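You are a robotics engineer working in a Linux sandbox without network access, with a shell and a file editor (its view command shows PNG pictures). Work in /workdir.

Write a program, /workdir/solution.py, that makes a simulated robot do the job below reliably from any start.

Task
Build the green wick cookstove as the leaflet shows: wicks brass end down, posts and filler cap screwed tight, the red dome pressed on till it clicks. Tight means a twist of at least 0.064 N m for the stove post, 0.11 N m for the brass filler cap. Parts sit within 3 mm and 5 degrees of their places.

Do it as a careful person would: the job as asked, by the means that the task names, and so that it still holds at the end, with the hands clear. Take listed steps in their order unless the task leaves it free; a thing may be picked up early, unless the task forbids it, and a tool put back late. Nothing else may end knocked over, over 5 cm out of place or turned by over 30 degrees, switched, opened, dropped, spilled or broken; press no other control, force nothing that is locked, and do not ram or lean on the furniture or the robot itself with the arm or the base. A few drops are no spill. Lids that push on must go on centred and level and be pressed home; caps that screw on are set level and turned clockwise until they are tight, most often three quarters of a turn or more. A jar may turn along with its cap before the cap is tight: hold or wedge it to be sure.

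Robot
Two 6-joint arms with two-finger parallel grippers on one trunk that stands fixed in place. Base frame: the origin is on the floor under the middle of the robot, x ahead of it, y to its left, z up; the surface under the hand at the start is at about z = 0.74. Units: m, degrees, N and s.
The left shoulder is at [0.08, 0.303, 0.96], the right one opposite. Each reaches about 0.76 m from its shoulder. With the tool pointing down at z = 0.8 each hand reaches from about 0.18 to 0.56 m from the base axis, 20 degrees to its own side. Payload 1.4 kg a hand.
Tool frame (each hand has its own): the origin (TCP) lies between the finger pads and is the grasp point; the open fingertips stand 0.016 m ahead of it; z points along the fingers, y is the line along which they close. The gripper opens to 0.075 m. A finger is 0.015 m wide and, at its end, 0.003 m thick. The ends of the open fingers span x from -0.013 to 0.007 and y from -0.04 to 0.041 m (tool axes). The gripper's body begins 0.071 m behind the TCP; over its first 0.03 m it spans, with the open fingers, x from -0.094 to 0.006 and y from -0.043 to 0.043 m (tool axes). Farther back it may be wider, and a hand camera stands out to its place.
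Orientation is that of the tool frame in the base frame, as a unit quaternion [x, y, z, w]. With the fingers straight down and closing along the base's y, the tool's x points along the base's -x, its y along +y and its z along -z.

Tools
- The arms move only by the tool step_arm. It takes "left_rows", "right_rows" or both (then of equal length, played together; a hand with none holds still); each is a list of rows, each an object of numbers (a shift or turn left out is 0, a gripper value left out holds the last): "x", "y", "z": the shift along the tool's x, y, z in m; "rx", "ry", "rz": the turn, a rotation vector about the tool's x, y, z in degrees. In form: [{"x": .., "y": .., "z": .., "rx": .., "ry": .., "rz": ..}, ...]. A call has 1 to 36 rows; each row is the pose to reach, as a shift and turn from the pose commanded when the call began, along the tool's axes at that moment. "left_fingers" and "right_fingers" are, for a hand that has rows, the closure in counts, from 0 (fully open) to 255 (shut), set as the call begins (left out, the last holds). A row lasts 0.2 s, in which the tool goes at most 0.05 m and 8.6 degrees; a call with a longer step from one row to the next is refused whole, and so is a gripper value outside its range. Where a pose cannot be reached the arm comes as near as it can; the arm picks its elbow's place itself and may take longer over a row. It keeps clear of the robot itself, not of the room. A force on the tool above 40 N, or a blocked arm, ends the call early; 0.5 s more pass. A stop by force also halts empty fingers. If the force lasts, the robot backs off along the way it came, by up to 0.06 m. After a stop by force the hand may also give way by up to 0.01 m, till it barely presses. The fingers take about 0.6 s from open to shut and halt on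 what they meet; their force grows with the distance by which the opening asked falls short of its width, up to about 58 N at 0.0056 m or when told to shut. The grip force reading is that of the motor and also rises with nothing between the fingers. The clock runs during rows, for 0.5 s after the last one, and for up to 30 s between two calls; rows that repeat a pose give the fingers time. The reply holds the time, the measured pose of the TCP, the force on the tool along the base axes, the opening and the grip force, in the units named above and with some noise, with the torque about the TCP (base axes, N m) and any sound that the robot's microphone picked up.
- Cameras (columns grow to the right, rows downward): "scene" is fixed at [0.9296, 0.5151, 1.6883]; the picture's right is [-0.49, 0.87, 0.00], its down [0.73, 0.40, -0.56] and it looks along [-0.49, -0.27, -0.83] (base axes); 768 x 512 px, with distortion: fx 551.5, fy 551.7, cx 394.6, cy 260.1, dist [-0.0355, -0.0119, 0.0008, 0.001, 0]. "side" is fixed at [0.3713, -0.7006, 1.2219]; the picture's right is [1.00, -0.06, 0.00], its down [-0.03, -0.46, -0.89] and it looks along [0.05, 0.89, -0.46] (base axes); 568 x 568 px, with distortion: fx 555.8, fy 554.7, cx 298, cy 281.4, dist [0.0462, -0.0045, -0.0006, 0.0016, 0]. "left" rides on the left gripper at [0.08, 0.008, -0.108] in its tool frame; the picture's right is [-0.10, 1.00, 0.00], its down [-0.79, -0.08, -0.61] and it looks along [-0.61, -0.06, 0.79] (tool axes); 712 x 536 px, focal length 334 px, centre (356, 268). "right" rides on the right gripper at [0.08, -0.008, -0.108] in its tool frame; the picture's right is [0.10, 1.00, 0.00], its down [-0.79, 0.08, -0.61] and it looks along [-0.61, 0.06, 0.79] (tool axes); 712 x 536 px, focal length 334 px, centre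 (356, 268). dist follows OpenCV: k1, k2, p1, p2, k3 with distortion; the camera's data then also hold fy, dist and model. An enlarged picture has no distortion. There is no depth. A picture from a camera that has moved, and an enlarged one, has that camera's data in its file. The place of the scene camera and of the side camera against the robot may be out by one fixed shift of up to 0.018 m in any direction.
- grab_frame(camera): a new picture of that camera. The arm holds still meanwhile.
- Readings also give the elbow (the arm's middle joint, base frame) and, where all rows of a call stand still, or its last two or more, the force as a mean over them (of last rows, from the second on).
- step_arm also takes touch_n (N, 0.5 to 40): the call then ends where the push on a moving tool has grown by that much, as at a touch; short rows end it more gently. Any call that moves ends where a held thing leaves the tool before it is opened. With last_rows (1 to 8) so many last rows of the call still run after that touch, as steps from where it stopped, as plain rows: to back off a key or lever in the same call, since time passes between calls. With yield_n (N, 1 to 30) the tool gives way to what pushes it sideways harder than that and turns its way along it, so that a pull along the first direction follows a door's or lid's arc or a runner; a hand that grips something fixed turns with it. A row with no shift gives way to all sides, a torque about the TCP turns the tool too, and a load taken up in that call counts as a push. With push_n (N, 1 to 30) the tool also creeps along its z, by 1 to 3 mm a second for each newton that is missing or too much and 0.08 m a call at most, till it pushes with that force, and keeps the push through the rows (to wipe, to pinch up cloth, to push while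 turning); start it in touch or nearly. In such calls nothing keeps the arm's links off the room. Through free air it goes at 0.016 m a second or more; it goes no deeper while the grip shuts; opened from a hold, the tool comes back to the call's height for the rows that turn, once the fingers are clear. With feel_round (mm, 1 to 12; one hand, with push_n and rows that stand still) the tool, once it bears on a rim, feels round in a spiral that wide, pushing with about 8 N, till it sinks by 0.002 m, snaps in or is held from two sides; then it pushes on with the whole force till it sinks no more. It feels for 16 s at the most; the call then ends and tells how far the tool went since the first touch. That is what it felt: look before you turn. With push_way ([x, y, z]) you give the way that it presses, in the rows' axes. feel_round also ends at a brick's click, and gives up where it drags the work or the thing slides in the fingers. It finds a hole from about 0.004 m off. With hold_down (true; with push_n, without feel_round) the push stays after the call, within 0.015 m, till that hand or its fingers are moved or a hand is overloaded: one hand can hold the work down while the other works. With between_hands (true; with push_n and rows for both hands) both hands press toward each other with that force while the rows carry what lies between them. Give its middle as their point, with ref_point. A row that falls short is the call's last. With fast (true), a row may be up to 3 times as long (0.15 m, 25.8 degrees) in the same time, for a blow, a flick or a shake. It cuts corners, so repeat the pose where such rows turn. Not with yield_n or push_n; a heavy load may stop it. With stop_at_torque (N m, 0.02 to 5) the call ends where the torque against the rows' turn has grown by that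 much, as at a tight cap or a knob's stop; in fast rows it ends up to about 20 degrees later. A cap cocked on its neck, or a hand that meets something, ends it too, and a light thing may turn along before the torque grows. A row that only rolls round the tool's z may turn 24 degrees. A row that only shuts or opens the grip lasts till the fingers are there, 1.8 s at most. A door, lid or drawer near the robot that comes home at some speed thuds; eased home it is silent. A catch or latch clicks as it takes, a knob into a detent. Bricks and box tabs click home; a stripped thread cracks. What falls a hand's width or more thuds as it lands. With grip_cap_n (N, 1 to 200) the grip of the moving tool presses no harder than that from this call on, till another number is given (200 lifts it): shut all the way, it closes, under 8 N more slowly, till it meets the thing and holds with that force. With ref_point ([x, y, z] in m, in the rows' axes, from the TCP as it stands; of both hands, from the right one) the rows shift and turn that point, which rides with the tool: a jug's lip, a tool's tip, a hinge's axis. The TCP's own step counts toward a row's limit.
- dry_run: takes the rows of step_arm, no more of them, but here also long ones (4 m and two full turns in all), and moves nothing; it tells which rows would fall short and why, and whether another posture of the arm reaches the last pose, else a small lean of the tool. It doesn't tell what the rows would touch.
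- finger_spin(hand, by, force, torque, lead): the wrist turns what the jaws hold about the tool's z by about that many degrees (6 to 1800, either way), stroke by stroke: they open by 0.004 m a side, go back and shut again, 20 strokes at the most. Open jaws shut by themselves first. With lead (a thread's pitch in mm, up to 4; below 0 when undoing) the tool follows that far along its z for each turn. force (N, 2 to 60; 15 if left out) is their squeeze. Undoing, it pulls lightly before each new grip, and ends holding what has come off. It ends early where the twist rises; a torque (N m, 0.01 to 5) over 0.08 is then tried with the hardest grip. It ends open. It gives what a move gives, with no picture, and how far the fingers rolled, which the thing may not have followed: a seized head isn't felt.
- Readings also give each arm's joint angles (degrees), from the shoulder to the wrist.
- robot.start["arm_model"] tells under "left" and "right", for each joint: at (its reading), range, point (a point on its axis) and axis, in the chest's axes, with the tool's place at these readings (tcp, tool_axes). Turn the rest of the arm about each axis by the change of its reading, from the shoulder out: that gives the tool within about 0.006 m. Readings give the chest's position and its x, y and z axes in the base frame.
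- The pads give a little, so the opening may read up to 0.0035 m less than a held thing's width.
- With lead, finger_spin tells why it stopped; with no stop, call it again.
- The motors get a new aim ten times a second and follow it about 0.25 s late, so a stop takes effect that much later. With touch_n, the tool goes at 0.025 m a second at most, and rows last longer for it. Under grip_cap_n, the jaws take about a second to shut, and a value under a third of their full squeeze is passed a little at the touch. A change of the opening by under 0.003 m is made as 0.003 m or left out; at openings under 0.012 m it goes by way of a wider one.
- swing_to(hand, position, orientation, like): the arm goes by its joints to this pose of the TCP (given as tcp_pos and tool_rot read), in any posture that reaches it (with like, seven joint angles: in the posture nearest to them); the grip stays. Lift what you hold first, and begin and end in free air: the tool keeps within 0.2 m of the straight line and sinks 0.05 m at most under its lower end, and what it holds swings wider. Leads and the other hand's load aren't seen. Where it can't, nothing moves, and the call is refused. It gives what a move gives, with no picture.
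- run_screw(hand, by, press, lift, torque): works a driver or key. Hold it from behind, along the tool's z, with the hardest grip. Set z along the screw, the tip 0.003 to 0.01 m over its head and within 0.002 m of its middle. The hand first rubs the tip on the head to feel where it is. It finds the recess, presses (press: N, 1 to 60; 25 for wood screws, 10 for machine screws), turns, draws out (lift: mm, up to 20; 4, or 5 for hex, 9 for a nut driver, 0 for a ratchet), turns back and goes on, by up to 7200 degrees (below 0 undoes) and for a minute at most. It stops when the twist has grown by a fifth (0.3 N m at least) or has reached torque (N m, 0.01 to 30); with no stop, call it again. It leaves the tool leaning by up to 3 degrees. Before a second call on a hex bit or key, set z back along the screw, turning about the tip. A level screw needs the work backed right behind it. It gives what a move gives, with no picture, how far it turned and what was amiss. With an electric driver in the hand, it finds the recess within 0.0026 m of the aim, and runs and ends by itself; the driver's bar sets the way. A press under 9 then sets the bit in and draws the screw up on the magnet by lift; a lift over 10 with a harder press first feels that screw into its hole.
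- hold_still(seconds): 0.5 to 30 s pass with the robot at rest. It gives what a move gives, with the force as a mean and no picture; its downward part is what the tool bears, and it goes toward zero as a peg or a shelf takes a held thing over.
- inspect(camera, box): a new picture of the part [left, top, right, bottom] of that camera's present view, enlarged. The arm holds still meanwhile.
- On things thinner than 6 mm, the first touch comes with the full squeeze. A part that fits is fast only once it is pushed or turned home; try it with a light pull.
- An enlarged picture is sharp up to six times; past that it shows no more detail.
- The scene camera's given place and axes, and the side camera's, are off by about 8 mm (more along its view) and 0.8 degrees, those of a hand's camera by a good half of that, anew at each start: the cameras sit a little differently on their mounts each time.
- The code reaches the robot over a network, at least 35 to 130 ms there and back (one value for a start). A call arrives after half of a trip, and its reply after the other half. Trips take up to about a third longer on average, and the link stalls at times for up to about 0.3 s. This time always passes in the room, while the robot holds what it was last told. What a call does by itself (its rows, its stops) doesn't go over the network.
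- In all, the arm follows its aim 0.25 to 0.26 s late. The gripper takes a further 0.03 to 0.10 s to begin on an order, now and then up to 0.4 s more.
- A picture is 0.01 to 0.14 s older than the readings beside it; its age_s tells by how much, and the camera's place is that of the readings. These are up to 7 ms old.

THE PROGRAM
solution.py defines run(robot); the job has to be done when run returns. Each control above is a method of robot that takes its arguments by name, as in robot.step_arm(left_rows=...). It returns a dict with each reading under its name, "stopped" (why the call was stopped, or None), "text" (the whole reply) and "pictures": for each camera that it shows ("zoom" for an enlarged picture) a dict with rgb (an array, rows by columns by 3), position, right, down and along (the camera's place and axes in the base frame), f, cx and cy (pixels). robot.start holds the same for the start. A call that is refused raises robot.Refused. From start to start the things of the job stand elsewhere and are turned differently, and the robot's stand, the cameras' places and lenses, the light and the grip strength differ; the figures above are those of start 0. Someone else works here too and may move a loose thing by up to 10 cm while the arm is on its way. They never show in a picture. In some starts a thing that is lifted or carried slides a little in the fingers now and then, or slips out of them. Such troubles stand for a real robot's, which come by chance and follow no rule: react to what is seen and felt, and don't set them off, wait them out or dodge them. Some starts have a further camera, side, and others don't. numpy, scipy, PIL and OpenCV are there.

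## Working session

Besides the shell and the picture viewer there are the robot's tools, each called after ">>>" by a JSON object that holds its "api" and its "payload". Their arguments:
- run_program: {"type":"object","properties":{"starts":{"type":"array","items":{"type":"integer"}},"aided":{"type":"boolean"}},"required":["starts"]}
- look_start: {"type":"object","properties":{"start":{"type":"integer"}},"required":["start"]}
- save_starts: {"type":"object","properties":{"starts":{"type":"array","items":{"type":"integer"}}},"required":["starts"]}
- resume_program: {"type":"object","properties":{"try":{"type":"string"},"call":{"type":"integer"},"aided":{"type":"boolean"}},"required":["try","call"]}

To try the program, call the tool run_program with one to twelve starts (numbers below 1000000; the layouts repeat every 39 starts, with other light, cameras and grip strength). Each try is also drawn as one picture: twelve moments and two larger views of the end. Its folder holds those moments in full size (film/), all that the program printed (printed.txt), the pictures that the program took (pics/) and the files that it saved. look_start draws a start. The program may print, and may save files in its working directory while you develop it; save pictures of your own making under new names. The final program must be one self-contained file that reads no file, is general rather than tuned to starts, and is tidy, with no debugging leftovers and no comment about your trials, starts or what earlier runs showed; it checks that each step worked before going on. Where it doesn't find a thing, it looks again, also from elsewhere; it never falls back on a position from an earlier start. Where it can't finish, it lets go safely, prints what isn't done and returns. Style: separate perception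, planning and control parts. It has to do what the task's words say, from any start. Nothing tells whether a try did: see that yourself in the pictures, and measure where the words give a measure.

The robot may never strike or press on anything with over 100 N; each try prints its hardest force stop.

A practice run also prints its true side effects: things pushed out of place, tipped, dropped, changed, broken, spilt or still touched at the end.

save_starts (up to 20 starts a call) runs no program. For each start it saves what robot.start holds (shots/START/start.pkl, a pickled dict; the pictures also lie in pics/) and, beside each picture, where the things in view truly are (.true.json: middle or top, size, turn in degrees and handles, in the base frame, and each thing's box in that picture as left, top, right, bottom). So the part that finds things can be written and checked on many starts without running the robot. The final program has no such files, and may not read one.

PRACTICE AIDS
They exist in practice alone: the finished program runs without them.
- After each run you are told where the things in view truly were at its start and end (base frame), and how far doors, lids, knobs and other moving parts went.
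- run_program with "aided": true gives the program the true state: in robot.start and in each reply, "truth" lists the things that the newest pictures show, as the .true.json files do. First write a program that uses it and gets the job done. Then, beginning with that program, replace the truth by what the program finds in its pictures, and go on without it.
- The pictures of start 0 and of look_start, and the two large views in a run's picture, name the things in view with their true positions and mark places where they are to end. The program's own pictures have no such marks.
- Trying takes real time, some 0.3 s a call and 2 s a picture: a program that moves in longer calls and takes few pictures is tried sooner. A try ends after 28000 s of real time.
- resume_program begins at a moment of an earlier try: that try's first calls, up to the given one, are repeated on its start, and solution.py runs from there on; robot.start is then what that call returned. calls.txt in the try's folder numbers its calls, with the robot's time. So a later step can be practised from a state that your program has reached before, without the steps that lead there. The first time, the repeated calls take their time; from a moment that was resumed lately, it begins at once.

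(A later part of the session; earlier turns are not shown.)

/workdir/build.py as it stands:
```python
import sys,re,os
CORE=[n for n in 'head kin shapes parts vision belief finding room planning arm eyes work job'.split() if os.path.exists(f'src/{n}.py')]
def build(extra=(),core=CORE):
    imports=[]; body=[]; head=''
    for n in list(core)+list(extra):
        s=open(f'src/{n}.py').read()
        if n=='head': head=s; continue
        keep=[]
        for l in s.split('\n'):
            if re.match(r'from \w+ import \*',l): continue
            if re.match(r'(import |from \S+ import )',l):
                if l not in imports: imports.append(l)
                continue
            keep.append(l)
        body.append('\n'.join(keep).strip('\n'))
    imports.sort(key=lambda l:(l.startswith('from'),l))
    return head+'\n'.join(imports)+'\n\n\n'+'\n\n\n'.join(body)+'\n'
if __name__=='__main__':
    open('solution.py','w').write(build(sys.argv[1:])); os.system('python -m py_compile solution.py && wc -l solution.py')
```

```bash
cd /workdir; cat src/room.py src/arm.py src/eyes.py src/work.py src/devrec.py src/exp4.py
```

```text
from finding import *
import itertools


def balls_along(corners, radius, gap):
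    """Balls (x, y, z, radius) along a chain of corners, all in mm."""
    corners = np.array(corners, float)
    points = [np.linspace(a, b, int(np.linalg.norm(b - a) / gap) + 2) for a, b in zip(corners, corners[1:])]
    return np.c_[np.concatenate(points), np.full(sum(map(len, points)), radius)] * MM


@lru_cache(maxsize=None)
def finger_balls(width):
    """Balls that outline the fingers, in the tool's axes, for an opening in whole mm."""
    chains = [([(7, 0, -13), (7, 0, 16), (-5, 0, 16), (-15, 0, 6), (-28, 0, -13)], 3), ([(7, 6.5, -13), (7, 2, 16), (-5, 2, 16), (-28, 4, -13)], 3),
              ([(7, 0, -13), (7, 0, -66)], 7), ([(7, 6.5, -13), (7, 16, -35), (7, 34, -66)], 7),
              ([(-28, 2, -13), (-36, 2, -25), (-80, 5, -66)], 7), ([(-10, 6, -13), (-20, 13, -35), (-45, 28, -66)], 7)]
    one = np.concatenate([balls_along(corners, 0, gap) for corners, gap in chains]) + [0, width * MM / 2, 0, 0]
    return np.r_[one, one * [1, -1, 1, 1]]


def body_balls():
    """Balls that outline the gripper's rail, motor and camera, in the tool's axes."""
    chains = [balls_along([(-2, -62, z), (-2, 62, z), (-86, 45, z), (-86, -45, z), (-2, -62, z)], 9, 12) for z in (-74, -93)]
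    chains += [balls_along([(-44, 0, -95), (-44, 0, -170)], 34, 20), balls_along([(-10, 0, -128), (80, 0, -128)], 12, 14)]
    return np.concatenate(chains + [balls_along([(90, -8, -121), (90, 8, -121)], 24, 20)])


BODY_BALLS = body_balls()


def carry_balls(t, balls):
    return np.c_[apply(t, balls[:, :3]), balls[:, 3]]


@lru_cache(maxsize=None)
def skin(model):
    """Balls that outline a thing, in its own axes."""
    rings = []
    for x, y, half_x, half_y, _, radius, low, high, turn in model.bulks:
        around = np.array([polar(1, a) for a in np.arange(0, 360, 360 / max(4, int(radius / 0.0016)))])
        outline = (around * radius + np.sign(around.round(6)) * (half_x, half_y)) @ rot([0, 0, turn])[:2, :2].T + (x, y)
        rings += [np.c_[outline, np.full(len(outline), z), np.zeros(len(outline))] for z in np.linspace(low, high, int((high - low) / 0.02) + 2)]
    return np.concatenate(rings)


def arm_balls(kin, t, width):
    """Balls that outline the hand, the wrist and the forearm when the tool is at t."""
    elbow, pitch, yaw = kin.frames(kin.inverse(t)[0])[0][2:5]
    links = np.r_[np.linspace(elbow, pitch, 7), np.linspace(pitch, yaw, 3)]
    return np.r_[carry_balls(t, np.r_[finger_balls(int(np.ceil(width / MM))), BODY_BALLS]), np.c_[links, np.full(len(links), 0.045)]]


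def bulks_at(model, t):
    """The room that a thing takes when it stands upright at pose t."""
    bulks = model.bulks.copy()
    bulks[:, :2] = apply(t, np.c_[bulks[:, :2], np.zeros(len(bulks))])[:, :2]
    bulks[:, 6:8] += t[2, 3]
    bulks[:, 8] += np.radians(bearing(t[:3, 0]))
    return bulks


class Room:
    """The table and whatever stands on it."""
    FAR = 0.05

    def __init__(self, many):
        self.bulks = np.concatenate([np.zeros((0, 9))] + list(many))
        self.extent = np.hypot(self.bulks[:, 2], self.bulks[:, 3]) + self.bulks[:, 5]

    def plus(self, *many):
        return Room([self.bulks, *many])

    def clearance(self, balls, table=True):
        low, high = (balls[:, :3] - balls[:, 3:]).min(axis=0) - self.FAR, (balls[:, :3] + balls[:, 3:]).max(axis=0) + self.FAR
        near = np.all((self.bulks[:, :2] + self.extent[:, None] > low[:2]) & (self.bulks[:, :2] - self.extent[:, None] < high[:2]), axis=1)
        least = min(self.FAR, low[2] + self.FAR - TABLE) if table else self.FAR
        bulks = self.bulks[near & (self.bulks[:, 7] > low[2])]
        balls = balls[balls[:, 2] - balls[:, 3] < bulks[:, 7].max(initial=0) + self.FAR]
        if len(balls) == 0:
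            return least
        x, y, half_x, half_y, bore, radius, floor, top, turn = bulks.T[:, :, None]
        dx, dy, c, s = balls[:, 0] - x, balls[:, 1] - y, np.cos(turn), np.sin(turn)
        out = np.hypot(np.maximum(np.abs(c * dx + s * dy) - half_x, 0), np.maximum(np.abs(c * dy - s * dx) - half_y, 0))
        side, over = np.maximum(out - radius, bore - out), np.maximum(floor - balls[:, 2], balls[:, 2] - top)
        distance = np.hypot(np.maximum(side, 0), np.maximum(over, 0)) + np.minimum(np.maximum(side, over), 0)
        return min(least, (distance - balls[:, 3]).min())


class Mover:
    """An arm as the planner sees it: its opening and the balls of what it carries, in the tool's axes."""

    def __init__(self, kin, error, width, load=None):
        self.kin, self.error, self.width, self.load = kin, error, width, load

    def stretch(self, t):
        """How much more the arm could stretch at this pose (m); below 0 where it cannot take the pose."""
        q, slack = self.kin.inverse(t)
        q = q - self.error
        inside = np.all(q > self.kin.LOW + 3) and np.all(q < self.kin.HIGH - 3) and abs(q[0]) < 100 and q[2] < 145
        clear_of_trunk = np.linalg.norm((apply(t, CAMERA) - self.kin.base)[:2]) > 0.13 and apply(t, CAMERA)[0] > 0.15
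        return slack if inside and clear_of_trunk else -1.0

    def clearance(self, room, t):
        least = room.clearance(arm_balls(self.kin, t, self.width))
        return least if self.load is None else min(least, room.clearance(carry_balls(t, self.load)))

    def passes(self, room, poses, gap, slack=0.001):
        return all(self.stretch(t) > slack for t in poses) and all(self.clearance(room, t) > gap for t in poses)

    def sweep(self, a, b):
        """Poses from a to b that swing round the shoulder."""
        spoke_a, spoke_b = a[:3, 3] - self.kin.base, b[:3, 3] - self.kin.base
        about = lambda degrees: pose(self.kin.base) @ pose(axes=rot_z(degrees)) @ pose(-self.kin.base)
        swing = wrap(bearing(spoke_b) - bearing(spoke_a))
        back = about(-swing) @ b
        count = int(max(np.linalg.norm(spoke_b - spoke_a) / 0.02, np.degrees(np.linalg.norm(offset(a, back)[3:])) / 5)) + 1
        return [about(swing * share) @ blend(a, back, share) for share in np.arange(1, count + 1) / count]

    def drawn_in(self, t, height, pull):
        """The pose lifted to that height and drawn toward the shoulder, at least by pull and as far as reach demands."""
        inward = unit((self.kin.base - t[:3, 3]) * [1, 1, 0])
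        poses = [pose(inward * d) @ raised(t, max(0.0, height - t[2, 3])) for d in pull + np.arange(0, 0.2, 0.01)]
        t = next((p for p in poses if self.kin.inverse(p)[1] > 0.008), poses[0])
        bent = max(0.0, self.kin.inverse(t)[0][3] - 78) * (self.load is None)
        return t @ pose(axes=rot([0, -np.radians(bent), 0]))

    def route(self, room, start, goal, gap=0.015):
        """Poses that lead from start to goal clear of everything, or None."""
        ends = [(t[:3, 3], self.clearance(room, t)) for t in (start, goal)]
        needed = lambda t: min(gap, *(least - 0.001 + 0.15 * np.linalg.norm(t[:3, 3] - at) for at, least in ends))
        lowest = min(start[2, 3], goal[2, 3])
        for pull in (0.0, 0.06, 0.14):
            for height in lowest + np.arange(0, 0.32, 0.03):
                stops = [start, self.drawn_in(start, height, pull), self.drawn_in(goal, height, pull), goal]
                poses = [t for a, b in zip(stops, stops[1:]) if not np.allclose(a, b) for t in self.sweep(a, b)] or [goal]
                if all(self.stretch(t) > 0 for t in poses[2:] or poses[-1:]) and all(self.clearance(room, t) >= needed(t) for t in poses):
                    return poses
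        return None

    def vantages(self, room, point, distance, lean=25, veer=0):
        """Tool poses whose camera shows the point in front of the fingers, those nearest to the wish first."""
        toward = bearing(point - self.kin.base)
        wishes = itertools.product(distance * np.array([1, 1.2, 1.45, 1.8, 2.3]), range(-5, 66, 10), range(-90, 91, 15), (20, 12, 28))
        cost = lambda w: abs(np.log(w[0] / distance)) * 3 + abs(w[1] - lean) / 25 + abs(w[2] - veer) / 35 + abs(w[3] - 20) / 12
        for far, leaning, veering, early in sorted(wishes, key=cost):
            axes = tool_axes(toward + veering, leaning)
            ray = tool_axes(toward + veering, leaning + CAMERA_PITCH - early)[:, 2]
            t = pose(point - far * ray - axes @ CAMERA, axes)
            if self.passes(room, [t], 0.025, 0.006):
                yield t
from room import *


class Arm:
    """Moves one arm. Poses are where the tool truly is, as far as that is known, unless they are called commands."""
    OPEN = 0.075

    def __init__(self, robot, side, belief):
        self.robot, self.side, self.belief, self.kin = robot, side, belief, Kinematics(side)
        self.mount = self.kin.camera_mount()
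        self.command = Picture(robot.start['pictures'][side]).given @ inv(self.mount)
        self.tool = belief.enrol(Tool(self.kin, self.kin.inverse(self.command)[0]), np.diag(np.r_[Tool.LASTING, Tool.PASSING] ** 2))
        self.camera = belief.enrol(Frame(self.mount, self.tool), spread(4.5, 0.4))
        self.load = None
        self.take(robot.start)

    def take(self, reply):
        value = lambda name: reply[f'{self.side}_{name}']
        self.reads(pose(value('tcp_pos'), self.kin.forward(self.kin.from_readings(value('joint angles')))[:3, :3]))
        self.width, self.force, self.torque = value('grip_width'), np.array(value('wrist_force')), np.array(value('ft_torque'))
        self.stopped, self.text = reply.get('stopped'), reply.get('text', '')

    def reads(self, t):
        self.read = t
        self.belief.moved(self.tool, self.kin.inverse(t)[0])

    @property
    def pose(self):
        return self.tool.pose

    def mover(self, width=None, load=None):
        return Mover(self.kin, self.tool.lasting, self.width if width is None else width, load)

    def as_read(self, t):
        """The pose that the readings give when the tool truly is at t."""
        return self.kin.forward(self.kin.inverse(t)[0] - self.tool.error)

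    def play(self, commands, opening=None, **options):
        """One call that takes the tool through these commands. Tells whether it ran to its end."""
        steps = [offset(self.command, t) * [1, 1, 1, *np.degrees([1, 1, 1])] for t in commands]
        options[f'{self.side}_rows'] = [dict(zip(('x', 'y', 'z', 'rx', 'ry', 'rz'), map(float, step))) for step in steps]
        if opening is not None:
            options[f'{self.side}_fingers'] = int(round(255 * (1 - min(opening, self.OPEN) / self.OPEN)))
        self.take(self.robot.step_arm(**options))
        diverted = self.stopped or 'out of reach' in self.text or 'push_n' in options
        self.command = self.read if diverted else commands[-1]
        return not self.stopped

    def follow(self, commands, pace=0.04, swing=7.0, rest=0, opening=None, **options):
        """Goes along the commands in rows of at most that many metres and degrees."""
        stops = [self.command] + list(commands)
        steps = [offset(a, b) for a, b in zip(stops, stops[1:])]
        marks = np.cumsum([0] + [max(np.linalg.norm(s[:3]) / pace, np.degrees(np.linalg.norm(s[3:])) / swing, 1e-6) for s in steps])
        count = int(np.ceil(marks[-1]))
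        places = np.interp(marks[-1] * np.arange(1, count + 1) / count, marks, np.arange(len(stops)))
        rows = [blend(stops[k], stops[k + 1], place - k) for place in places for k in [min(int(place), len(steps) - 1)]] + stops[-1:] * rest
        return all(self.play(rows[k:k + 36], opening, **options) for k in range(0, len(rows), 36))

    def go(self, *targets, **options):
        return self.follow([self.as_read(t) for t in targets], **options)

    def grip(self, opening, force=200.0, rest=3):
        self.play([self.command] * rest, opening, grip_cap_n=force)

    def picture(self, box=None):
        """The hand camera's picture, or that part of it enlarged."""
        if box is None:
            picture = Picture(self.robot.grab_frame(camera=self.side)['pictures'][self.side])
        else:
            picture = Picture(self.robot.inspect(camera=self.side, box=[int(v) for v in box])['pictures']['zoom'])
        self.reads(picture.given @ inv(self.mount))
        return picture
from arm import *

ROAM = (np.array([0.15, -0.6]), np.array([0.92, 0.88]))
STANDING = spread([6, 6, 0.5], [0.1, 0.1, 3])
GOOD_FIT = 0.5


def fit_floor(t, model):
    """The error that stays in any fit: a little every way, and more along the line of sight."""
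    ray = inv(t)[:3, 3]
    return spread(0.05, 0.04) + block_diag(np.outer(ray, ray) * (0.06 * MM / max(model.radius, model.height / 2)) ** 2, np.zeros((3, 3)))


class Eyes:
    """Takes pictures with the hand cameras, finds things in them and keeps the belief up to date."""

    def __init__(self, robot, belief, arms):
        self.robot, self.belief, self.arms, self.things = robot, belief, arms, []
        self.lenses = {arm: Picture(robot.start['pictures'][arm.side]) for arm in arms}

    def add(self, model, local, covariance, parent=None):
        thing = self.belief.enrol(Thing(model, local, parent), covariance)
        self.things.append(thing)
        return thing

    def view(self, arm, points=None):
        """A picture from the hand camera, enlarged round those points if they are given."""
        box, lens = None, self.lenses[arm]
        if points is not None:
            pixels = np.clip(lens.pixels(apply(inv(arm.camera.pose), points)), 0, lens.size)
            low, high = pixels.min(axis=0) - 10, pixels.max(axis=0) + 10
            half = lens.size / 2 * max(1 / 5, *((high - low) / lens.size))
            if half[0] < 0.4 * lens.size[0]:
                middle = np.clip((low + high) / 2, half, lens.size - half)
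                box = np.r_[middle - half, middle + half]
        picture = arm.picture(box)
        back = inv(arm.camera.pose)
        return View(picture, arm.camera.pose, [(hand_solids(round(a.width / MM)), back @ a.pose) for a in self.arms
                                               if a is arm or apply(back @ a.pose, (0, 0, -0.05))[2] > 0.12], arm.camera)

    def screens(self, view, model, t, apart=()):
        """The bodies that may hide a thing at pose t, in the camera's axes."""
        back = inv(view.camera)
        spot = lambda m, p: (apply(back @ p, m.middle), np.hypot(m.radius, m.height / 2))
        middle, size = spot(model, t)

        def in_line(other):
            at, reach = spot(other.model, other.pose)
            share = np.clip(at @ middle / (middle @ middle), 0, 1)
            return np.linalg.norm(at - share * middle) < reach + share * size

        return view.screens + [(o.model.solids, back @ o.pose) for o in self.things if o not in apart and in_line(o)]

    def fit(self, view, thing):
        t, covariance = self.belief.relative(thing, view.frame)
        return match(view.picture, thing.model.solids, t, covariance + spread(0.3, 0.1), self.screens(view, thing.model, thing.pose, [thing]))

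    def observe(self, view, thing):
        """Measures the thing in a picture just taken. Tells whether it was where it should be."""
        fit = self.fit(view, thing)
        debug('observe', thing, view, fit)
        if fit.score > GOOD_FIT:
            self.belief.sight(view.frame, thing, fit, fit_floor(fit.pose, thing.model))
        return fit.score > GOOD_FIT

    def observe_fingers(self, view, arm):
        """Measures where the camera sits on the hand from the outline of the wide open fingers."""
        t, covariance = self.belief.relative(arm.tool, arm.camera)
        fit = match(view.picture, finger_outlines(arm.OPEN), t, covariance + spread(0.5, 0.2))
        debug('fingers', None, view, fit)
        if fit.score > 0.7:
            self.belief.sight(arm.camera, arm.tool, fit, spread(0.4, 0.5))
        return fit.score > 0.7

    def appraise(self, view, model, t, covariance, apart=()):
        """The score and the base frame pose of the best fit near t, with the thing's turn worked out."""
        others = self.screens(view, model, t, apart)
        fit = match(view.picture, model.body + stock_solids(model), inv(view.camera) @ t, covariance, others)
        if model.details and fit.score > 0.3:
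            turns = best_turns(view.picture, model.details, fit.pose, range(0, 360 if model is TANK else 120, 3), others + [(model.body, fit.pose)])
            fit = max((match(view.picture, model.solids, fit.pose @ pose(axes=rot_z(turn)), spread(2, [0.5, 0.5, 2]), others) for turn in turns[:2]),
                      key=lambda f: f.score)
        return fit.score * min(1.0, fit.count / 14), view.camera @ fit.pose

    def search(self, views, model, low=ROAM[0], high=ROAM[1], apart=(), covariance=spread([5, 5, 3], [0.5, 0.5, 3])):
        """Where on the table the pictures show such a thing, or None. Places that other things take are passed over."""
        taken = Room(bulks_at(o.model, o.pose) for o in self.things if o not in apart)
        core = skin(model) * [0.7, 0.7, 1, 1]
        offers = sorted(((likeness, t, view) for view in views for likeness, t in propose(view, MARKS[model], low, high)
                         if likeness > 0.15 and taken.clearance(carry_balls(t, core), table=False) > 0), key=lambda offer: -offer[0])
        rated = [(score * likeness ** 0.5, score, t) for likeness, start, view in offers[:5] for score, t in [self.appraise(view, model, start, covariance, apart)]]
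        debug('search', model, offers[:5], rated)
        merit, score, t = max(rated, key=lambda r: r[0], default=(0, 0, None))
        return pose([t[0, 3], t[1, 3], TABLE], rot_z(bearing(t[:3, 0]))) if score > GOOD_FIT and merit > 0.3 else None
from eyes import *


class Trouble(Exception):
    """A step cannot be done as things stand."""


class Cell:
    """The robot at its table: moves the arms clear of all that is known, and looks for things."""
    LOOSE = (SHIELD, RING, WICK_BLOCK, POST_BLOCK, OUTER, INNER, SPREADER, DOME, CAP)

    def __init__(self, robot):
        self.robot, self.belief = robot, Belief()
        self.arms = [Arm(robot, side, self.belief) for side in ('left', 'right')]
        self.eyes = Eyes(robot, self.belief, self.arms)
        self.named, self.surveyed = {}, False

    def partner(self, arm):
        return self.arms[arm is self.arms[0]]

    def room(self, apart=(), arm=None):
        """All that stands on the table but those things, and for an arm the other arm."""
        many = [bulks_at(o.model, o.pose) for o in self.eyes.things if o not in apart and not any(o is a.load for a in self.arms)]
        if not self.surveyed:
            many.append([bulk(0, 0, 1e3 * TABLE + 170, (550, 150), half=(350, 800))])
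        if arm is not None:
            other = self.partner(arm)
            balls = arm_balls(other.kin, other.pose, other.width)[::6] / MM
            many.append([bulk(r + 30, z - r - 30, 2e3, (x, y)) for x, y, z, r in balls])
        return Room(many)

    def mover(self, arm, width=None):
        return arm.mover(width, None if arm.load is None else carry_balls(arm.load.local, skin(arm.load.model)))

    def travel(self, arm, goal, opening=None):
        """Takes the hand to the goal. Tells whether there was a way."""
        poses = self.mover(arm, max(arm.width, opening or 0)).route(self.room(arm=arm), arm.pose, goal)
        debug('travel', arm, goal, poses)
        return poses is not None and arm.go(*poses, opening=opening, rest=1)

    def park(self, arm):
        side = arm.kin.sign
        self.travel(arm, pose([0.27, 0.56 * side, 1.06], tool_axes(45 * side, 30)))

    def face(self, arm, point, distance, **wish):
        """Takes the hand to where its camera shows the point."""
        places = self.mover(arm).vantages(self.room(arm=arm), point, distance, **wish)
        return any(self.travel(arm, t) for t in itertools.islice(places, 6))

    def overview(self, arm, stands):
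        """Pictures of the table from high up, each with the joint angles it was taken at."""
        shots = []
        for x, y, z, heading, lean in stands:
            if self.travel(arm, pose([x, y * arm.kin.sign, z], tool_axes(heading * arm.kin.sign, lean))):
                shots.append((self.eyes.view(arm), arm, arm.tool.q))
        return shots

    def learn_arm(self, arm, tank):
        """Looks at the tank from several sides, which tells the errors of the arm's joints."""
        seen, fingers = 0, False
        for distance, lean, veer in ((0.26, 20, 0), (0.22, 15, 60), (0.30, 45, 15), (0.22, 15, -60), (0.34, 5, 0), (0.26, 35, -30), (0.26, 35, 30)):
            if seen < 4 and self.face(arm, apply(tank.pose, TANK.middle), distance, lean=lean, veer=veer):
                view = self.eyes.view(arm)
                fingers = fingers or self.eyes.observe_fingers(view, arm)
                if seen == 0 and arm is self.arms[0]:
                    score, t = self.eyes.appraise(view, TANK, tank.pose, spread(20, 2.5), [tank])
                    tank.correct(np.radians([0, 0, 0, 0, 0, wrap(bearing(t[:3, 0]) - bearing(tank.pose[:3, 0]))]))
                seen += self.eyes.observe(view, tank)
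        if seen < 3:
            raise Trouble('the tank does not show clearly')

    def survey(self):
        """Finds the tank, learns both arms on it and then finds all the parts."""
        left, right = self.arms
        shots = self.overview(right, [(0.32, 0.14, 1.02, -10, 7), (0.38, 0.22, 1.08, -10, 26)])
        self.park(right)
        shots += self.overview(left, [(0.32, 0.48, 1.02, 10, 7), (0.40, 0.42, 1.08, 5, 26), (0.34, 0.16, 1.02, -10, 9)])
        place = self.eyes.search([view for view, _, _ in shots], TANK, covariance=spread(15, 2.5))
        if place is None:
            raise Trouble('the tank is not to be seen')
        tank = self.named[TANK] = self.eyes.add(TANK, place, spread([25, 25, 0.5], [0.1, 0.1, 5]))
        self.learn_arm(left, tank)
        self.park(left)
        self.learn_arm(right, tank)
        for view, arm, q in shots:
            view.camera = arm.kin.forward(q + arm.tool.lasting) @ arm.camera.local
        for model in self.LOOSE:
            place = self.eyes.search([view for view, _, _ in shots], model)
            if place is not None:
                thing = self.named[model] = self.eyes.add(model, place, STANDING)
                part, holes = STOCK.get(model, (None, ()))
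                for at in holes:
                    self.named.setdefault(part, []).append(self.eyes.add(part, pose(np.r_[at, HOLE_FLOOR] * MM), spread([0.4, 0.4, 0.2], [0.6, 0.6, 0.1]), thing))
        self.surveyed = True
import pickle as _pickle, time as _time, traceback as _tb
np.set_printoptions(precision=2, suppress=True, linewidth=220)
U = np.r_[[1e3] * 3, [57.3] * 3]
REC = None


class Recorder:
    """Development only: logs every call."""
    def __init__(self, robot):
        global REC
        REC = self
        self._r = robot
        self.start = robot.start
        self.Refused = robot.Refused
        self.log = []
        self.n = 0
        self.truth = robot.start.get('truth', [])

    def __getattr__(self, name):
        if name.startswith('_'): raise AttributeError(name)
        f = getattr(self._r, name)
        def call(**kw):
            r = f(**kw)
            self.n += 1
            self.truth = r.get('truth', self.truth)
            self.log.append((name, kw, {k: v for k, v in r.items() if k != 'pictures'},
                             {c: {k: v for k, v in p.items() if k != 'rgb'} for c, p in r.get('pictures', {}).items()}))
            return r
        return call

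    def note(self, tag, data):
        self.log.append(('note', tag, data, None))

    def save(self):
        with open('log.pkl', 'wb') as f:
            _pickle.dump(self.log, f)


def extra(A):
    return [l for l in A.text.split('\n') if not l.startswith(('left_', 'right_', 'chest', 'clock', 'left joints', 'right joints'))]


def debug(tag, *a):
    n = '[%d %.0f]' % (REC.n, _time.process_time()) if REC else ''
    if tag == 'observe':
        thing, view, fit = a
        t = inv(view.camera) @ thing.pose
        print(n, 'obs', thing.model.name, 'f%.0f' % view.picture.f, 'score %.2f n%d' % (fit.score, fit.count), offset(t, fit.pose) * U)
        if REC: REC.note('observe', dict(n=REC.n, name=thing.model.name, expect=t, fit=fit.pose, score=fit.score, camera=view.camera, screens=[s[1] for s in view.screens]))
    elif tag == 'fingers':
        print(n, 'fingers %.2f' % a[2].score, a[2].pose[:3, 3] * 1e3)
    elif tag == 'search':
        print(n, 'search', a[0].name, ' | '.join('%.2f %.2f (%.0f %.0f)' % (o[0], r[1], *r[2][:2, 3] * 1e3) for o, r in zip(a[1], a[2])))
    elif tag == 'travel':
        if a[2] is None: print(n, 'NO ROUTE', a[0].side, a[0].pose[:3, 3], a[1][:3, 3])
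    elif tag == 'arm':
        A, t = a[1], a[2] if len(a) > 2 else None
        print(n, a[0], 'w%.1f' % (A.width * 1e3), 'F', A.force, 'T', A.torque, '' if t is None else np.r_[A.pose[:3, 3] - t[:3, 3], rotvec(A.pose[:3, :3] @ t[:3, :3].T)] * U, A.stopped or '', extra(A) or '')
    else:
        print(n, tag, *a)
def run(robot):
    robot = Recorder(robot)
    try:
        cell = Cell(robot)
        cell.survey()
        robot.note('layout', {m.name: t.pose for m, t in cell.named.items() if not isinstance(t, list)})
        for a in cell.arms: print(a.side, a.tool.lasting, offset(a.mount, a.camera.local) * U)
        for m, t in cell.named.items():
            if not isinstance(t, list): print(m.name, t.pose[:3, 3] * 1e3, round(bearing(t.pose[:3, 0])))
        R = cell.arms[1]
        for m, d in ((RING, .2), (DOME, .15), (CAP, .15), (POST_BLOCK, .25)):
            if m not in cell.named: continue
            th = cell.named[m]
            for lean, veer in ((15, -30), (45, 20)):
                if cell.face(R, apply(th.pose, m.middle), d, lean=lean, veer=veer):
                    v = cell.eyes.view(R, carry_balls(th.pose, skin(m))[:, :3]); cell.eyes.observe(v, th)
    except Exception:
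        _tb.print_exc(file=__import__('sys').stdout)
    finally:
        robot.save()
```

```bash
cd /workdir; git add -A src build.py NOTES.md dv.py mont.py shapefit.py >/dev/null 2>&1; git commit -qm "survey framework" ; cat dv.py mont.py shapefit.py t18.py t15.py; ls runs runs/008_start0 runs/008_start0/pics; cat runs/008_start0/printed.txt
```

```text
import sys; sys.path.insert(0,'/workdir/src')
import json,glob,pickle,cv2,numpy as np
from PIL import Image
from kin import *
np.set_printoptions(precision=4,suppress=True,linewidth=200)
def loadpic(f):
    d=json.load(open(f.replace('.png','.json'))); d['rgb']=np.array(Image.open(f).convert('RGB')); return d
def campose(d):
    A=np.array([d['right'],d['down'],d['along']]).T; u,_,v=np.linalg.svd(A); return pose(d['position'],u@v)
def proj(d,T,P):
    c=apply(inv(T),P); return c[...,:2]/c[...,2:]*d['f']+[d['cx'],d['cy']]
def holes(rgb):
    g=rgb.astype(np.float32); v=g.max(2)
    brass=((g[...,0]-g[...,2])>0.5*g[...,0])&(g[...,0]>70)
    n,lab,st,ce=cv2.connectedComponentsWithStats((v<50).astype(np.uint8))
    out=[]
    for i in range(1,n):
        if 15<st[i,4]<3000:
            m=(lab==i).astype(np.uint8); ring=cv2.dilate(m,np.ones((5,5)))>cv2.dilate(m,np.ones((3,3)))
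            if brass[ring].mean()>0.4: out.append((*ce[i],st[i,4]))
    return np.array(out)
def views(run):
    """(tag, side, q, picture) of each full hand picture of a survey"""
    log=pickle.load(open(run+'/log.pkl','rb')); out=[]
    files={}
    for f in glob.glob(run+'/pics/*.json'):
        d=json.load(open(f)); files[(tuple(d['position']),tuple(d['along']),d['f'],d['cx'],d['age_s'])]=f.replace('.json','.png')
    tag=None
    for name,kw,r,p in log:
        if name=='note':
            if kw=='view': tag=r
            continue
        if 'left_tcp_pos' in r: last=r
        for c,d in p.items():
            f=files.get((tuple(d['position']),tuple(d['along']),d['f'],d['cx'],d['age_s']))
            out.append(dict(tag=tag,cam=kw.get('camera'),kind=c,r=last,file=f,d=d))
    return out
from vision import *
def draw(pic,items,scale=1,rgb=None):
    im=cv2.resize(pic.rgb if rgb is None else rgb,None,fx=scale,fy=scale,interpolation=cv2.INTER_CUBIC)
    cols=[(255,0,255),(0,255,255),(255,255,0),(255,0,0)]
    for k,e in enumerate(items):
        for u in pic.pixels(e.point)*scale:
            im[min(int(u[1]),im.shape[0]-1),min(int(u[0]),im.shape[1]-1)]=cols[k%4]
            if scale>1: cv2.circle(im,(int(u[0]),int(u[1])),1,cols[k%4],-1)
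    return im
from mont import mont
import sys
from PIL import Image, ImageDraw
def mont(files,out,cols=3,w=712,h=536):
    W=Image.new('RGB',(w*cols,h*((len(files)+cols-1)//cols)))
    for j,f in enumerate(files):
        im=Image.open(f).convert('RGB') if isinstance(f,str) else Image.fromarray(f)
        s=min(w/im.width,h/im.height); im=im.resize((int(im.width*s),int(im.height*s)),Image.LANCZOS)
        if isinstance(f,str): ImageDraw.Draw(im).text((3,3),f.split('/')[-1],fill=(255,255,0))
        W.paste(im,(j%cols*w,j//cols*h))
    W.save(out)
if __name__=='__main__':
    mont(sys.argv[5:],sys.argv[1],int(sys.argv[2]),int(sys.argv[3]),int(sys.argv[4]))
from dv import *
from scipy.spatial import cKDTree
def shapefit(fn,par,free,V,widths=(2.5,1.5,1,1,.7,.7),others=None,sd=3.0,posecov=None,quiet=False):
    """V: list of [picture, pose]; par: dict in mm"""
    par=dict(par); p0=dict(par); n=len(free); V0=[v[1].copy() for v in V]
    for width in widths:
        base=fn(par); alt=[fn({**par,k:par[k]+.15}) for k in free]
        H=np.eye(n)/sd**2; g=np.array([(p0[k]-par[k])/sd**2 for k in free]); back=[]; sc=[]
        for vi,v in enumerate(V):
            pic,t=v[:2]; oth=v[2] if len(v)>2 else ()
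            e=visible_edges(pic,base,t,oth,gap=4)
            if len(e)<20: back.append(None); continue
            u=pic.pixels(e.point); nn=pic.normals(e); w_=width*max(1,pic.f/334)**.5
            place,trust=edge_candidates(pic,e,int(2.5*w_)+2)
            near=trust*np.exp(-.5*(place/w_)**2); pull=near/(near.sum(1,keepdims=True)+.15)*e.weight[:,None]/w_**2
            sc.append((trust*np.exp(-.5*(place/1.2)**2)).max(1).mean())
            w=pull.sum(1); b=(pull*place).sum(1)
            A=edge_rates(pic,e,nn,t); B=np.zeros((len(e),n)); eye=inv(t)[:3,3]
            for j,m in enumerate(alt):
                e2=Edges.join(x for s in m for x in s.edges(eye,4*np.linalg.norm(eye)/pic.f)).moved(t)
                dd,i=cKDTree(np.c_[e2.point,e2.along*2e-3]).query(np.c_[e.point,e.along*2e-3])
                dv_=e2.point[i]-e.point; dv_-=np.sum(dv_*e.along,1)[:,None]*e.along
                B[:,j]=np.sum((pic.pixels(e.point+dv_)-u)*nn,1)/.15*(np.linalg.norm(dv_,axis=1)<.0004)
            bel=np.linalg.inv(spread(20,5) if posecov is None else posecov)
            Haa=A.T@(A*w[:,None])+bel; Hab=A.T@(B*w[:,None]); ga=A.T@b-bel@offset(V0[vi],t)
            S=np.linalg.solve(Haa,np.c_[Hab,ga]); H+=B.T@(B*w[:,None])-Hab.T@S[:,:n]; g+=B.T@b-Hab.T@S[:,n]; back.append(S)
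        x=np.linalg.solve(H,g)
        for k,dx in zip(free,x): par[k]+=dx
        for v,S in zip(V,back):
            if S is not None: v[1]=nudge(v[1],S[:,n]-S[:,:n]@x)
    if not quiet: print('score',np.round(np.mean(sc),3),{k:(round(float(par[k]),2),round(float(s),2)) for k,s in zip(free,np.sqrt(np.diag(np.linalg.inv(H))))})
    return par
from t11 import *
from parts import *
def ring(p):
    p=P(p); s=[Lathe([(p.ri,0,.5),(p.r,0,.5),(p.r,p.t,1),(p.ri,p.t,1),(p.ri,0,.5)],DARK)]+[Spot(p.hole,p.t,(1,1,1),at) for at in STUDS]
    fin=[(p.f0,p.t),(p.f1,p.t),(p.f1,p.z1),(p.f2,25),(p.f3,25),(p.f0,p.z0)]
    return s+[Hull([rot_z(a)@[r,y,z] for r,z in fin for y in(-p.w,p.w)],DARK) for a in FINS]
def knob(p):
    p=P(p); n=12
    return [Hull([rot_z(p.a)@[r,p.k*np.cos(a),p.z+p.k*np.sin(a)] for r in(p.r0,p.r1) for a in np.arange(n)*2*np.pi/n],DARK),
            Hull([rot_z(p.a)@[r,p.rod*np.cos(a),p.z+p.rod*np.sin(a)] for r in(45,p.r0) for a in np.arange(6)*2*np.pi/6],WHITE)]
if __name__=='__main__':
    from t15 import truth
    par=dict(ri=63,r=105,t=3,hole=4.5,f0=38,f1=100,z1=22,f2=97,f3=78,z0=12,w=2); V=[]; S=ring(par)
    def add(p,t,oth,cov):
        f=match(p,S[:1],t,cov,oth)
        if f.score<.6 or f.count<60: return
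        a=best_turns(p,S[1:],f.pose,range(0,120,2),oth)[0]; f=match(p,S,f.pose@pose(axes=rot_z(a)),spread(2,[.3,.3,2]),oth); V.append([p,f.pose,oth]); return a
    for fn,C,M in PV['black pot ring']+PV['stove post']:
        print(add(Picture(loadpic(fn)),inv(C)@pose([.633,-.182,.74],rot_z(-89)),[(H,inv(M))],spread(8,.5)),end=' ')
    for i in (1,2,7,9,12,13,16,21,22,25,31):
        p=Picture(pickle.load(open(f'shots/{i}/start.pkl','rb'))['pictures']['scene']); print(add(p,inv(p.given)@truth(i)['ring'],[],spread(15,1)),end=' ')
    par=shapefit(ring,par,list(par),V,widths=(4,3,2,1.5,1,.7,.7),posecov=spread(5,.5))
    ims=[draw(v[0],[visible_edges(v[0],ring(par),v[1],v[2],gap=3)],1) for v in V if v[0].f>700][:3]
    kp=dict(a=135,k=12,z=74,r0=128,r1=140,rod=2.5); V=[]
    _,out=pickle.load(open('v/survey2.pkl','rb'))
    for o in out:
        p=Picture(loadpic(o['file'])); oth=[(H,inv(o['M'])),(TANK.solids[:3],o['pose'])]
        if len(visible_edges(p,knob(kp),o['pose'],oth,gap=4))>35: V.append([p,o['pose'],oth])
    print(len(V)); kp=shapefit(knob,kp,list(kp),V[::2],widths=(6,4,3,2,1.5,1,.7),posecov=spread(.05,.01))
    for v in V[::len(V)//3+1]:
        u=v[0].pixels(apply(v[1],np.r_[polar(125,135),75]*MM)).astype(int); im=draw(v[0],[visible_edges(v[0],knob(kp),v[1],v[2],gap=2)],3); ims.append(im[max(0,u[1]*3-150):u[1]*3+150,max(0,u[0]*3-200):u[0]*3+200])
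    mont(ims,'v/a.png',3,560,420)
from dv import *
from parts import *
def truth(i):
    d=json.load(open(f'shots/{i}/pics/000_scene.true.json')); d=d if isinstance(d,list) else d['things']
    for c in ('side','left','right'):
        e=json.load(open(f'shots/{i}/pics/000_{c}.true.json')); e=e if isinstance(e,list) else e['things']
        d+=[t for t in e if not any(u['centre']==t['centre'] for u in d)]
    T={}
    for t in d: T.setdefault(t['name'],[]).append(pose([*t['centre'][:2],.74],rot_z(t['yaw'])))
    o={k:T[n][0] for k,n in dict(tank='green stove tank',inner='inner burner sleeve',outer='outer burner sleeve',shield='green heat shield',spreader='flame spreader',ring='black pot ring').items() if n in T}
    w=T['stove wick']; o['wicks']=pose(np.mean([x[:3,3] for x in w],0),w[0][:3,:3]); o['nw']=len(w)
    o['posts']=T.get('stove post',[])
    return o
def circ(r,z,n=16): a=np.arange(n)*2*np.pi/n; return np.c_[r*np.cos(a),r*np.sin(a),0*a+z]*MM
if __name__=='__main__':
    S={}; cams={}
    for i in range(39):
        st=pickle.load(open(f'shots/{i}/start.pkl','rb')); p=Picture(st['pictures']['scene']); o=truth(i)
        t=inv(p.given)@o['tank']; f=max((refine(p,TANK.solids,s,spread(15,1),blur=(3,2,1.5,1,.7)) for s in slide(p,TANK.solids,t,25,keep=2)),key=lambda f:f.score)
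        C=pose(axes=rot(np.cross(unit(t[:3,3]),unit(f.pose[:3,3]))))@inv(p.given); cams[i]=inv(C)
        X,Y=np.meshgrid(np.arange(.42,.75,.01),np.arange(-.2,.5,.01)); u=p.pixels(apply(C,np.stack([X,Y,0*X+.74],-1))); tab=np.median(p.sample(u)[p.inside(u)],0)
        def col(T,P):
            c=np.log((p.sample(p.pixels(apply(C@T,P)))+8)/(tab+8)); return np.c_[c.mean(1),c[:,0]-c[:,1],c[:,2]-c[:,1]]
        A=dict(green=col(o['tank'],circ(100,45)),tray=col(o['tank'],circ(50,98)),shield=col(o['shield'],circ(59,47)),inner=col(o['inner'],circ(28,35)),outer=col(o['outer'],circ(46,40)),spreader=col(o['spreader'],circ(20,9)),
               wood=col(o['wicks'],np.array([(x,y,30) for x in(-66,-36,0,36,66) for y in(-32,0,32)])*MM),table=col(o['spreader'],circ(42,0)))
        if 'ring' in o: A['ring']=col(o['ring'],circ(85,3))
        for k,v in A.items(): S.setdefault(k,[]).append(v)
        if i%6==0: print(i,round(f.score,2),tab,o['nw'],len(o['posts']))
    pickle.dump(cams,open('v/scenecams.pkl','wb'))
    for k,v in S.items():
        m=np.array([np.median(x,0) for x in v]); a=np.concatenate(v); print(k,len(v),'med range',m.min(0).round(2),m.max(0).round(2),'pts 10/90',np.percentile(a,10,0).round(2),np.percentile(a,90,0).round(2))
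runs:
003_start18
004_start0
005_start0
006_start14
006_start20
007_start0
008_start0
008_start31

runs/008_start0:
calls.txt
film
film.png
log.pkl
pics
printed.txt
solution.py

runs/008_start0/pics:
000_left.json
000_left.png
000_right.json
000_right.png
000_scene.json
000_scene.png
000_side.json
000_side.png
002_right.json
002_right.png
004_right.json
004_right.png
008_left.json
008_left.png
010_left.json
010_left.png
013_left.json
013_left.png
016_left.json
016_left.png
018_left.json
018_left.png
021_left.json
021_left.png
023_left.json
023_left.png
027_right.json
027_right.png
030_right.json
030_right.png
032_right.json
032_right.png
034_right.json
034_right.png
037_zoom.json
037_zoom.png
039_zoom.json
039_zoom.png
042_zoom.json
042_zoom.png
044_zoom.json
044_zoom.png
046_zoom.json
046_zoom.png
049_zoom.json
049_zoom.png
051_zoom.json
051_zoom.png
054_zoom.json
054_zoom.png
[11 8] search tank 0.40 0.77 (502 133) | 0.39 0.80 (519 113) | 0.31 0.70 (514 116) | 0.31 0.71 (514 116) | 0.30 0.80 (519 113)
[13 9] fingers 0.80 [ -0.38  -5.44 127.93]
[13 10] obs tank f334 score 0.77 n568 [-13.91 -14.76   0.06  -0.62   0.83   0.  ]
[15 10] obs tank f334 score 0.78 n563 [ 1.14  3.5   3.44  1.37 -0.66 -0.32]
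[17 10] obs tank f334 score 0.76 n508 [-1.36  0.26 -0.35 -0.02 -0.07  0.23]
[19 11] obs tank f334 score 0.77 n542 [-0.24 -0.17 -0.79 -0.04 -0.07 -0.06]
[22 11] fingers 0.84 [  3.71  -3.97 132.45]
[22 11] obs tank f334 score 0.83 n565 [-9.49 -0.18  6.25  1.38  0.83 -0.67]
[24 11] obs tank f334 score 0.86 n557 [-0.5  -0.22  0.32 -0.01  0.12  0.06]
[26 11] obs tank f334 score 0.82 n517 [-0.32 -0.76 -0.65 -0.06  0.03  0.06]
[28 11] obs tank f334 score 0.82 n559 [ 0.03  0.54  0.56  0.17 -0.11 -0.03]
[28 13] search heat shield 0.57 0.81 (591 423) | 0.54 0.86 (588 424) | 0.31 0.33 (516 277) | 0.30 0.15 (505 421) | 0.27 0.11 (537 426)
[28 15] search pot ring 0.71 0.84 (629 -191) | 0.44 0.85 (629 -187) | 0.28 0.77 (630 -186) | 0.16 0.79 (628 -183)
[28 19] search wick block 0.45 0.80 (349 373) | 0.30 0.33 (333 -149) | 0.23 0.22 (332 -135) | 0.22 0.37 (320 410) | 0.22 0.21 (333 -142)
[28 23] search post block 0.43 0.70 (323 -163) | 0.42 0.69 (323 -162) | 0.41 0.82 (322 -150) | 0.19 0.25 (365 -182) | 0.18 0.31 (365 -148)
[28 24] search outer sleeve 0.54 0.75 (508 635) | 0.36 0.24 (461 608) | 0.32 0.69 (504 633) | 0.25 0.24 (518 -430) | 0.24 0.36 (307 202)
[28 26] search inner sleeve 0.73 0.73 (359 644) | 0.43 0.28 (510 -142) | 0.43 0.34 (313 -71) | 0.40 0.73 (359 644) | 0.38 0.29 (345 232)
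[28 27] search flame spreader 0.71 0.85 (316 189) | 0.50 0.78 (317 190) | 0.32 0.00 (606 -24) | 0.32 0.92 (319 191) | 0.32 0.00 (592 -6)
[28 28] search red dome 0.70 0.75 (304 29) | 0.69 0.60 (309 32) | 0.16 0.00 (550 352) | 0.16 0.00 (896 598) | 0.16 0.00 (518 -50)
[28 29] search filler cap 0.67 0.72 (314 101) | 0.63 0.74 (310 93) | 0.26 0.00 (626 30) | 0.23 0.00 (558 -20) | 0.18 0.00 (630 -6)
left [-0.38 -0.04  0.02 -1.04 -1.29 -3.51] [ 0.99  2.96  6.4   0.05 -0.28  0.04]
right [-0.69  0.35  0.    0.88  0.25  0.76] [-4.12  2.23  1.93  0.35  0.15  0.04]
tank [511.45 107.56 740.06] -79
heat shield [587.52 424.14 740.  ] 0
pot ring [ 629.24 -190.64  740.  ] 31
wick block [349.49 372.76 740.  ] 84
post block [ 322.11 -150.46  740.  ] 95
outer sleeve [508.16 634.89 740.  ] 0
inner sleeve [358.58 643.77 740.  ] 0
flame spreader [315.97 188.84 740.  ] 0
red dome [304.08  29.27 740.  ] 0
filler cap [309.55  93.04 740.  ] 0
[30 29] obs pot ring f543 score 0.49 n604 [ 2.85  0.75 -3.04 -0.4   0.16  0.32]
[32 30] obs pot ring f517 score 0.44 n626 [ 2.94  0.91 -1.94 -0.46 -0.78  0.21]
[34 30] obs red dome f1662 score 0.40 n163 [-7.74 -0.29 13.86  1.33 -1.07 -0.13]
[36 30] obs red dome f1657 score 0.42 n167 [-2.86 -8.53  9.84  0.91 -0.73 -0.06]
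[38 30] obs filler cap f1672 score 0.48 n310 [-4.37  5.37 12.86  1.08 -2.15 -0.52]
[40 30] obs filler cap f1672 score 0.52 n282 [-0.38 -2.55  8.34 -0.72  0.21 -0.2 ]
[42 30] obs post block f1162 score 0.72 n372 [-2.44 -5.17 -8.41 -0.55  0.59 -0.21]
[44 30] obs post block f962 score 0.57 n352 [ 1.56  4.06  5.1   0.32 -1.01 -0.39]bash: git: command not found
```

View /workdir/start0/pics/000_scene.png

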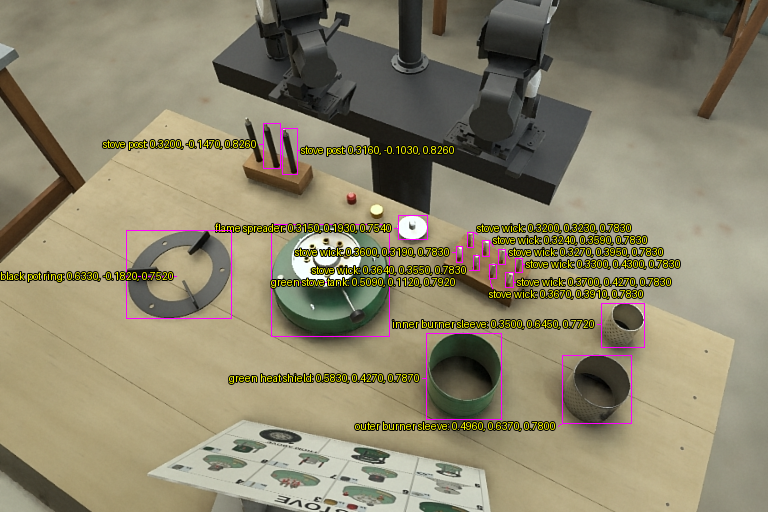

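```bash
cd /workdir; mkdir -p bak; cp -r src bak/src_0140; python mont.py v/a.png 3 600 452 runs/008_start0/pics/0{37,39,42,44,46,49}_zoom.png
```

```text
(no output)
```

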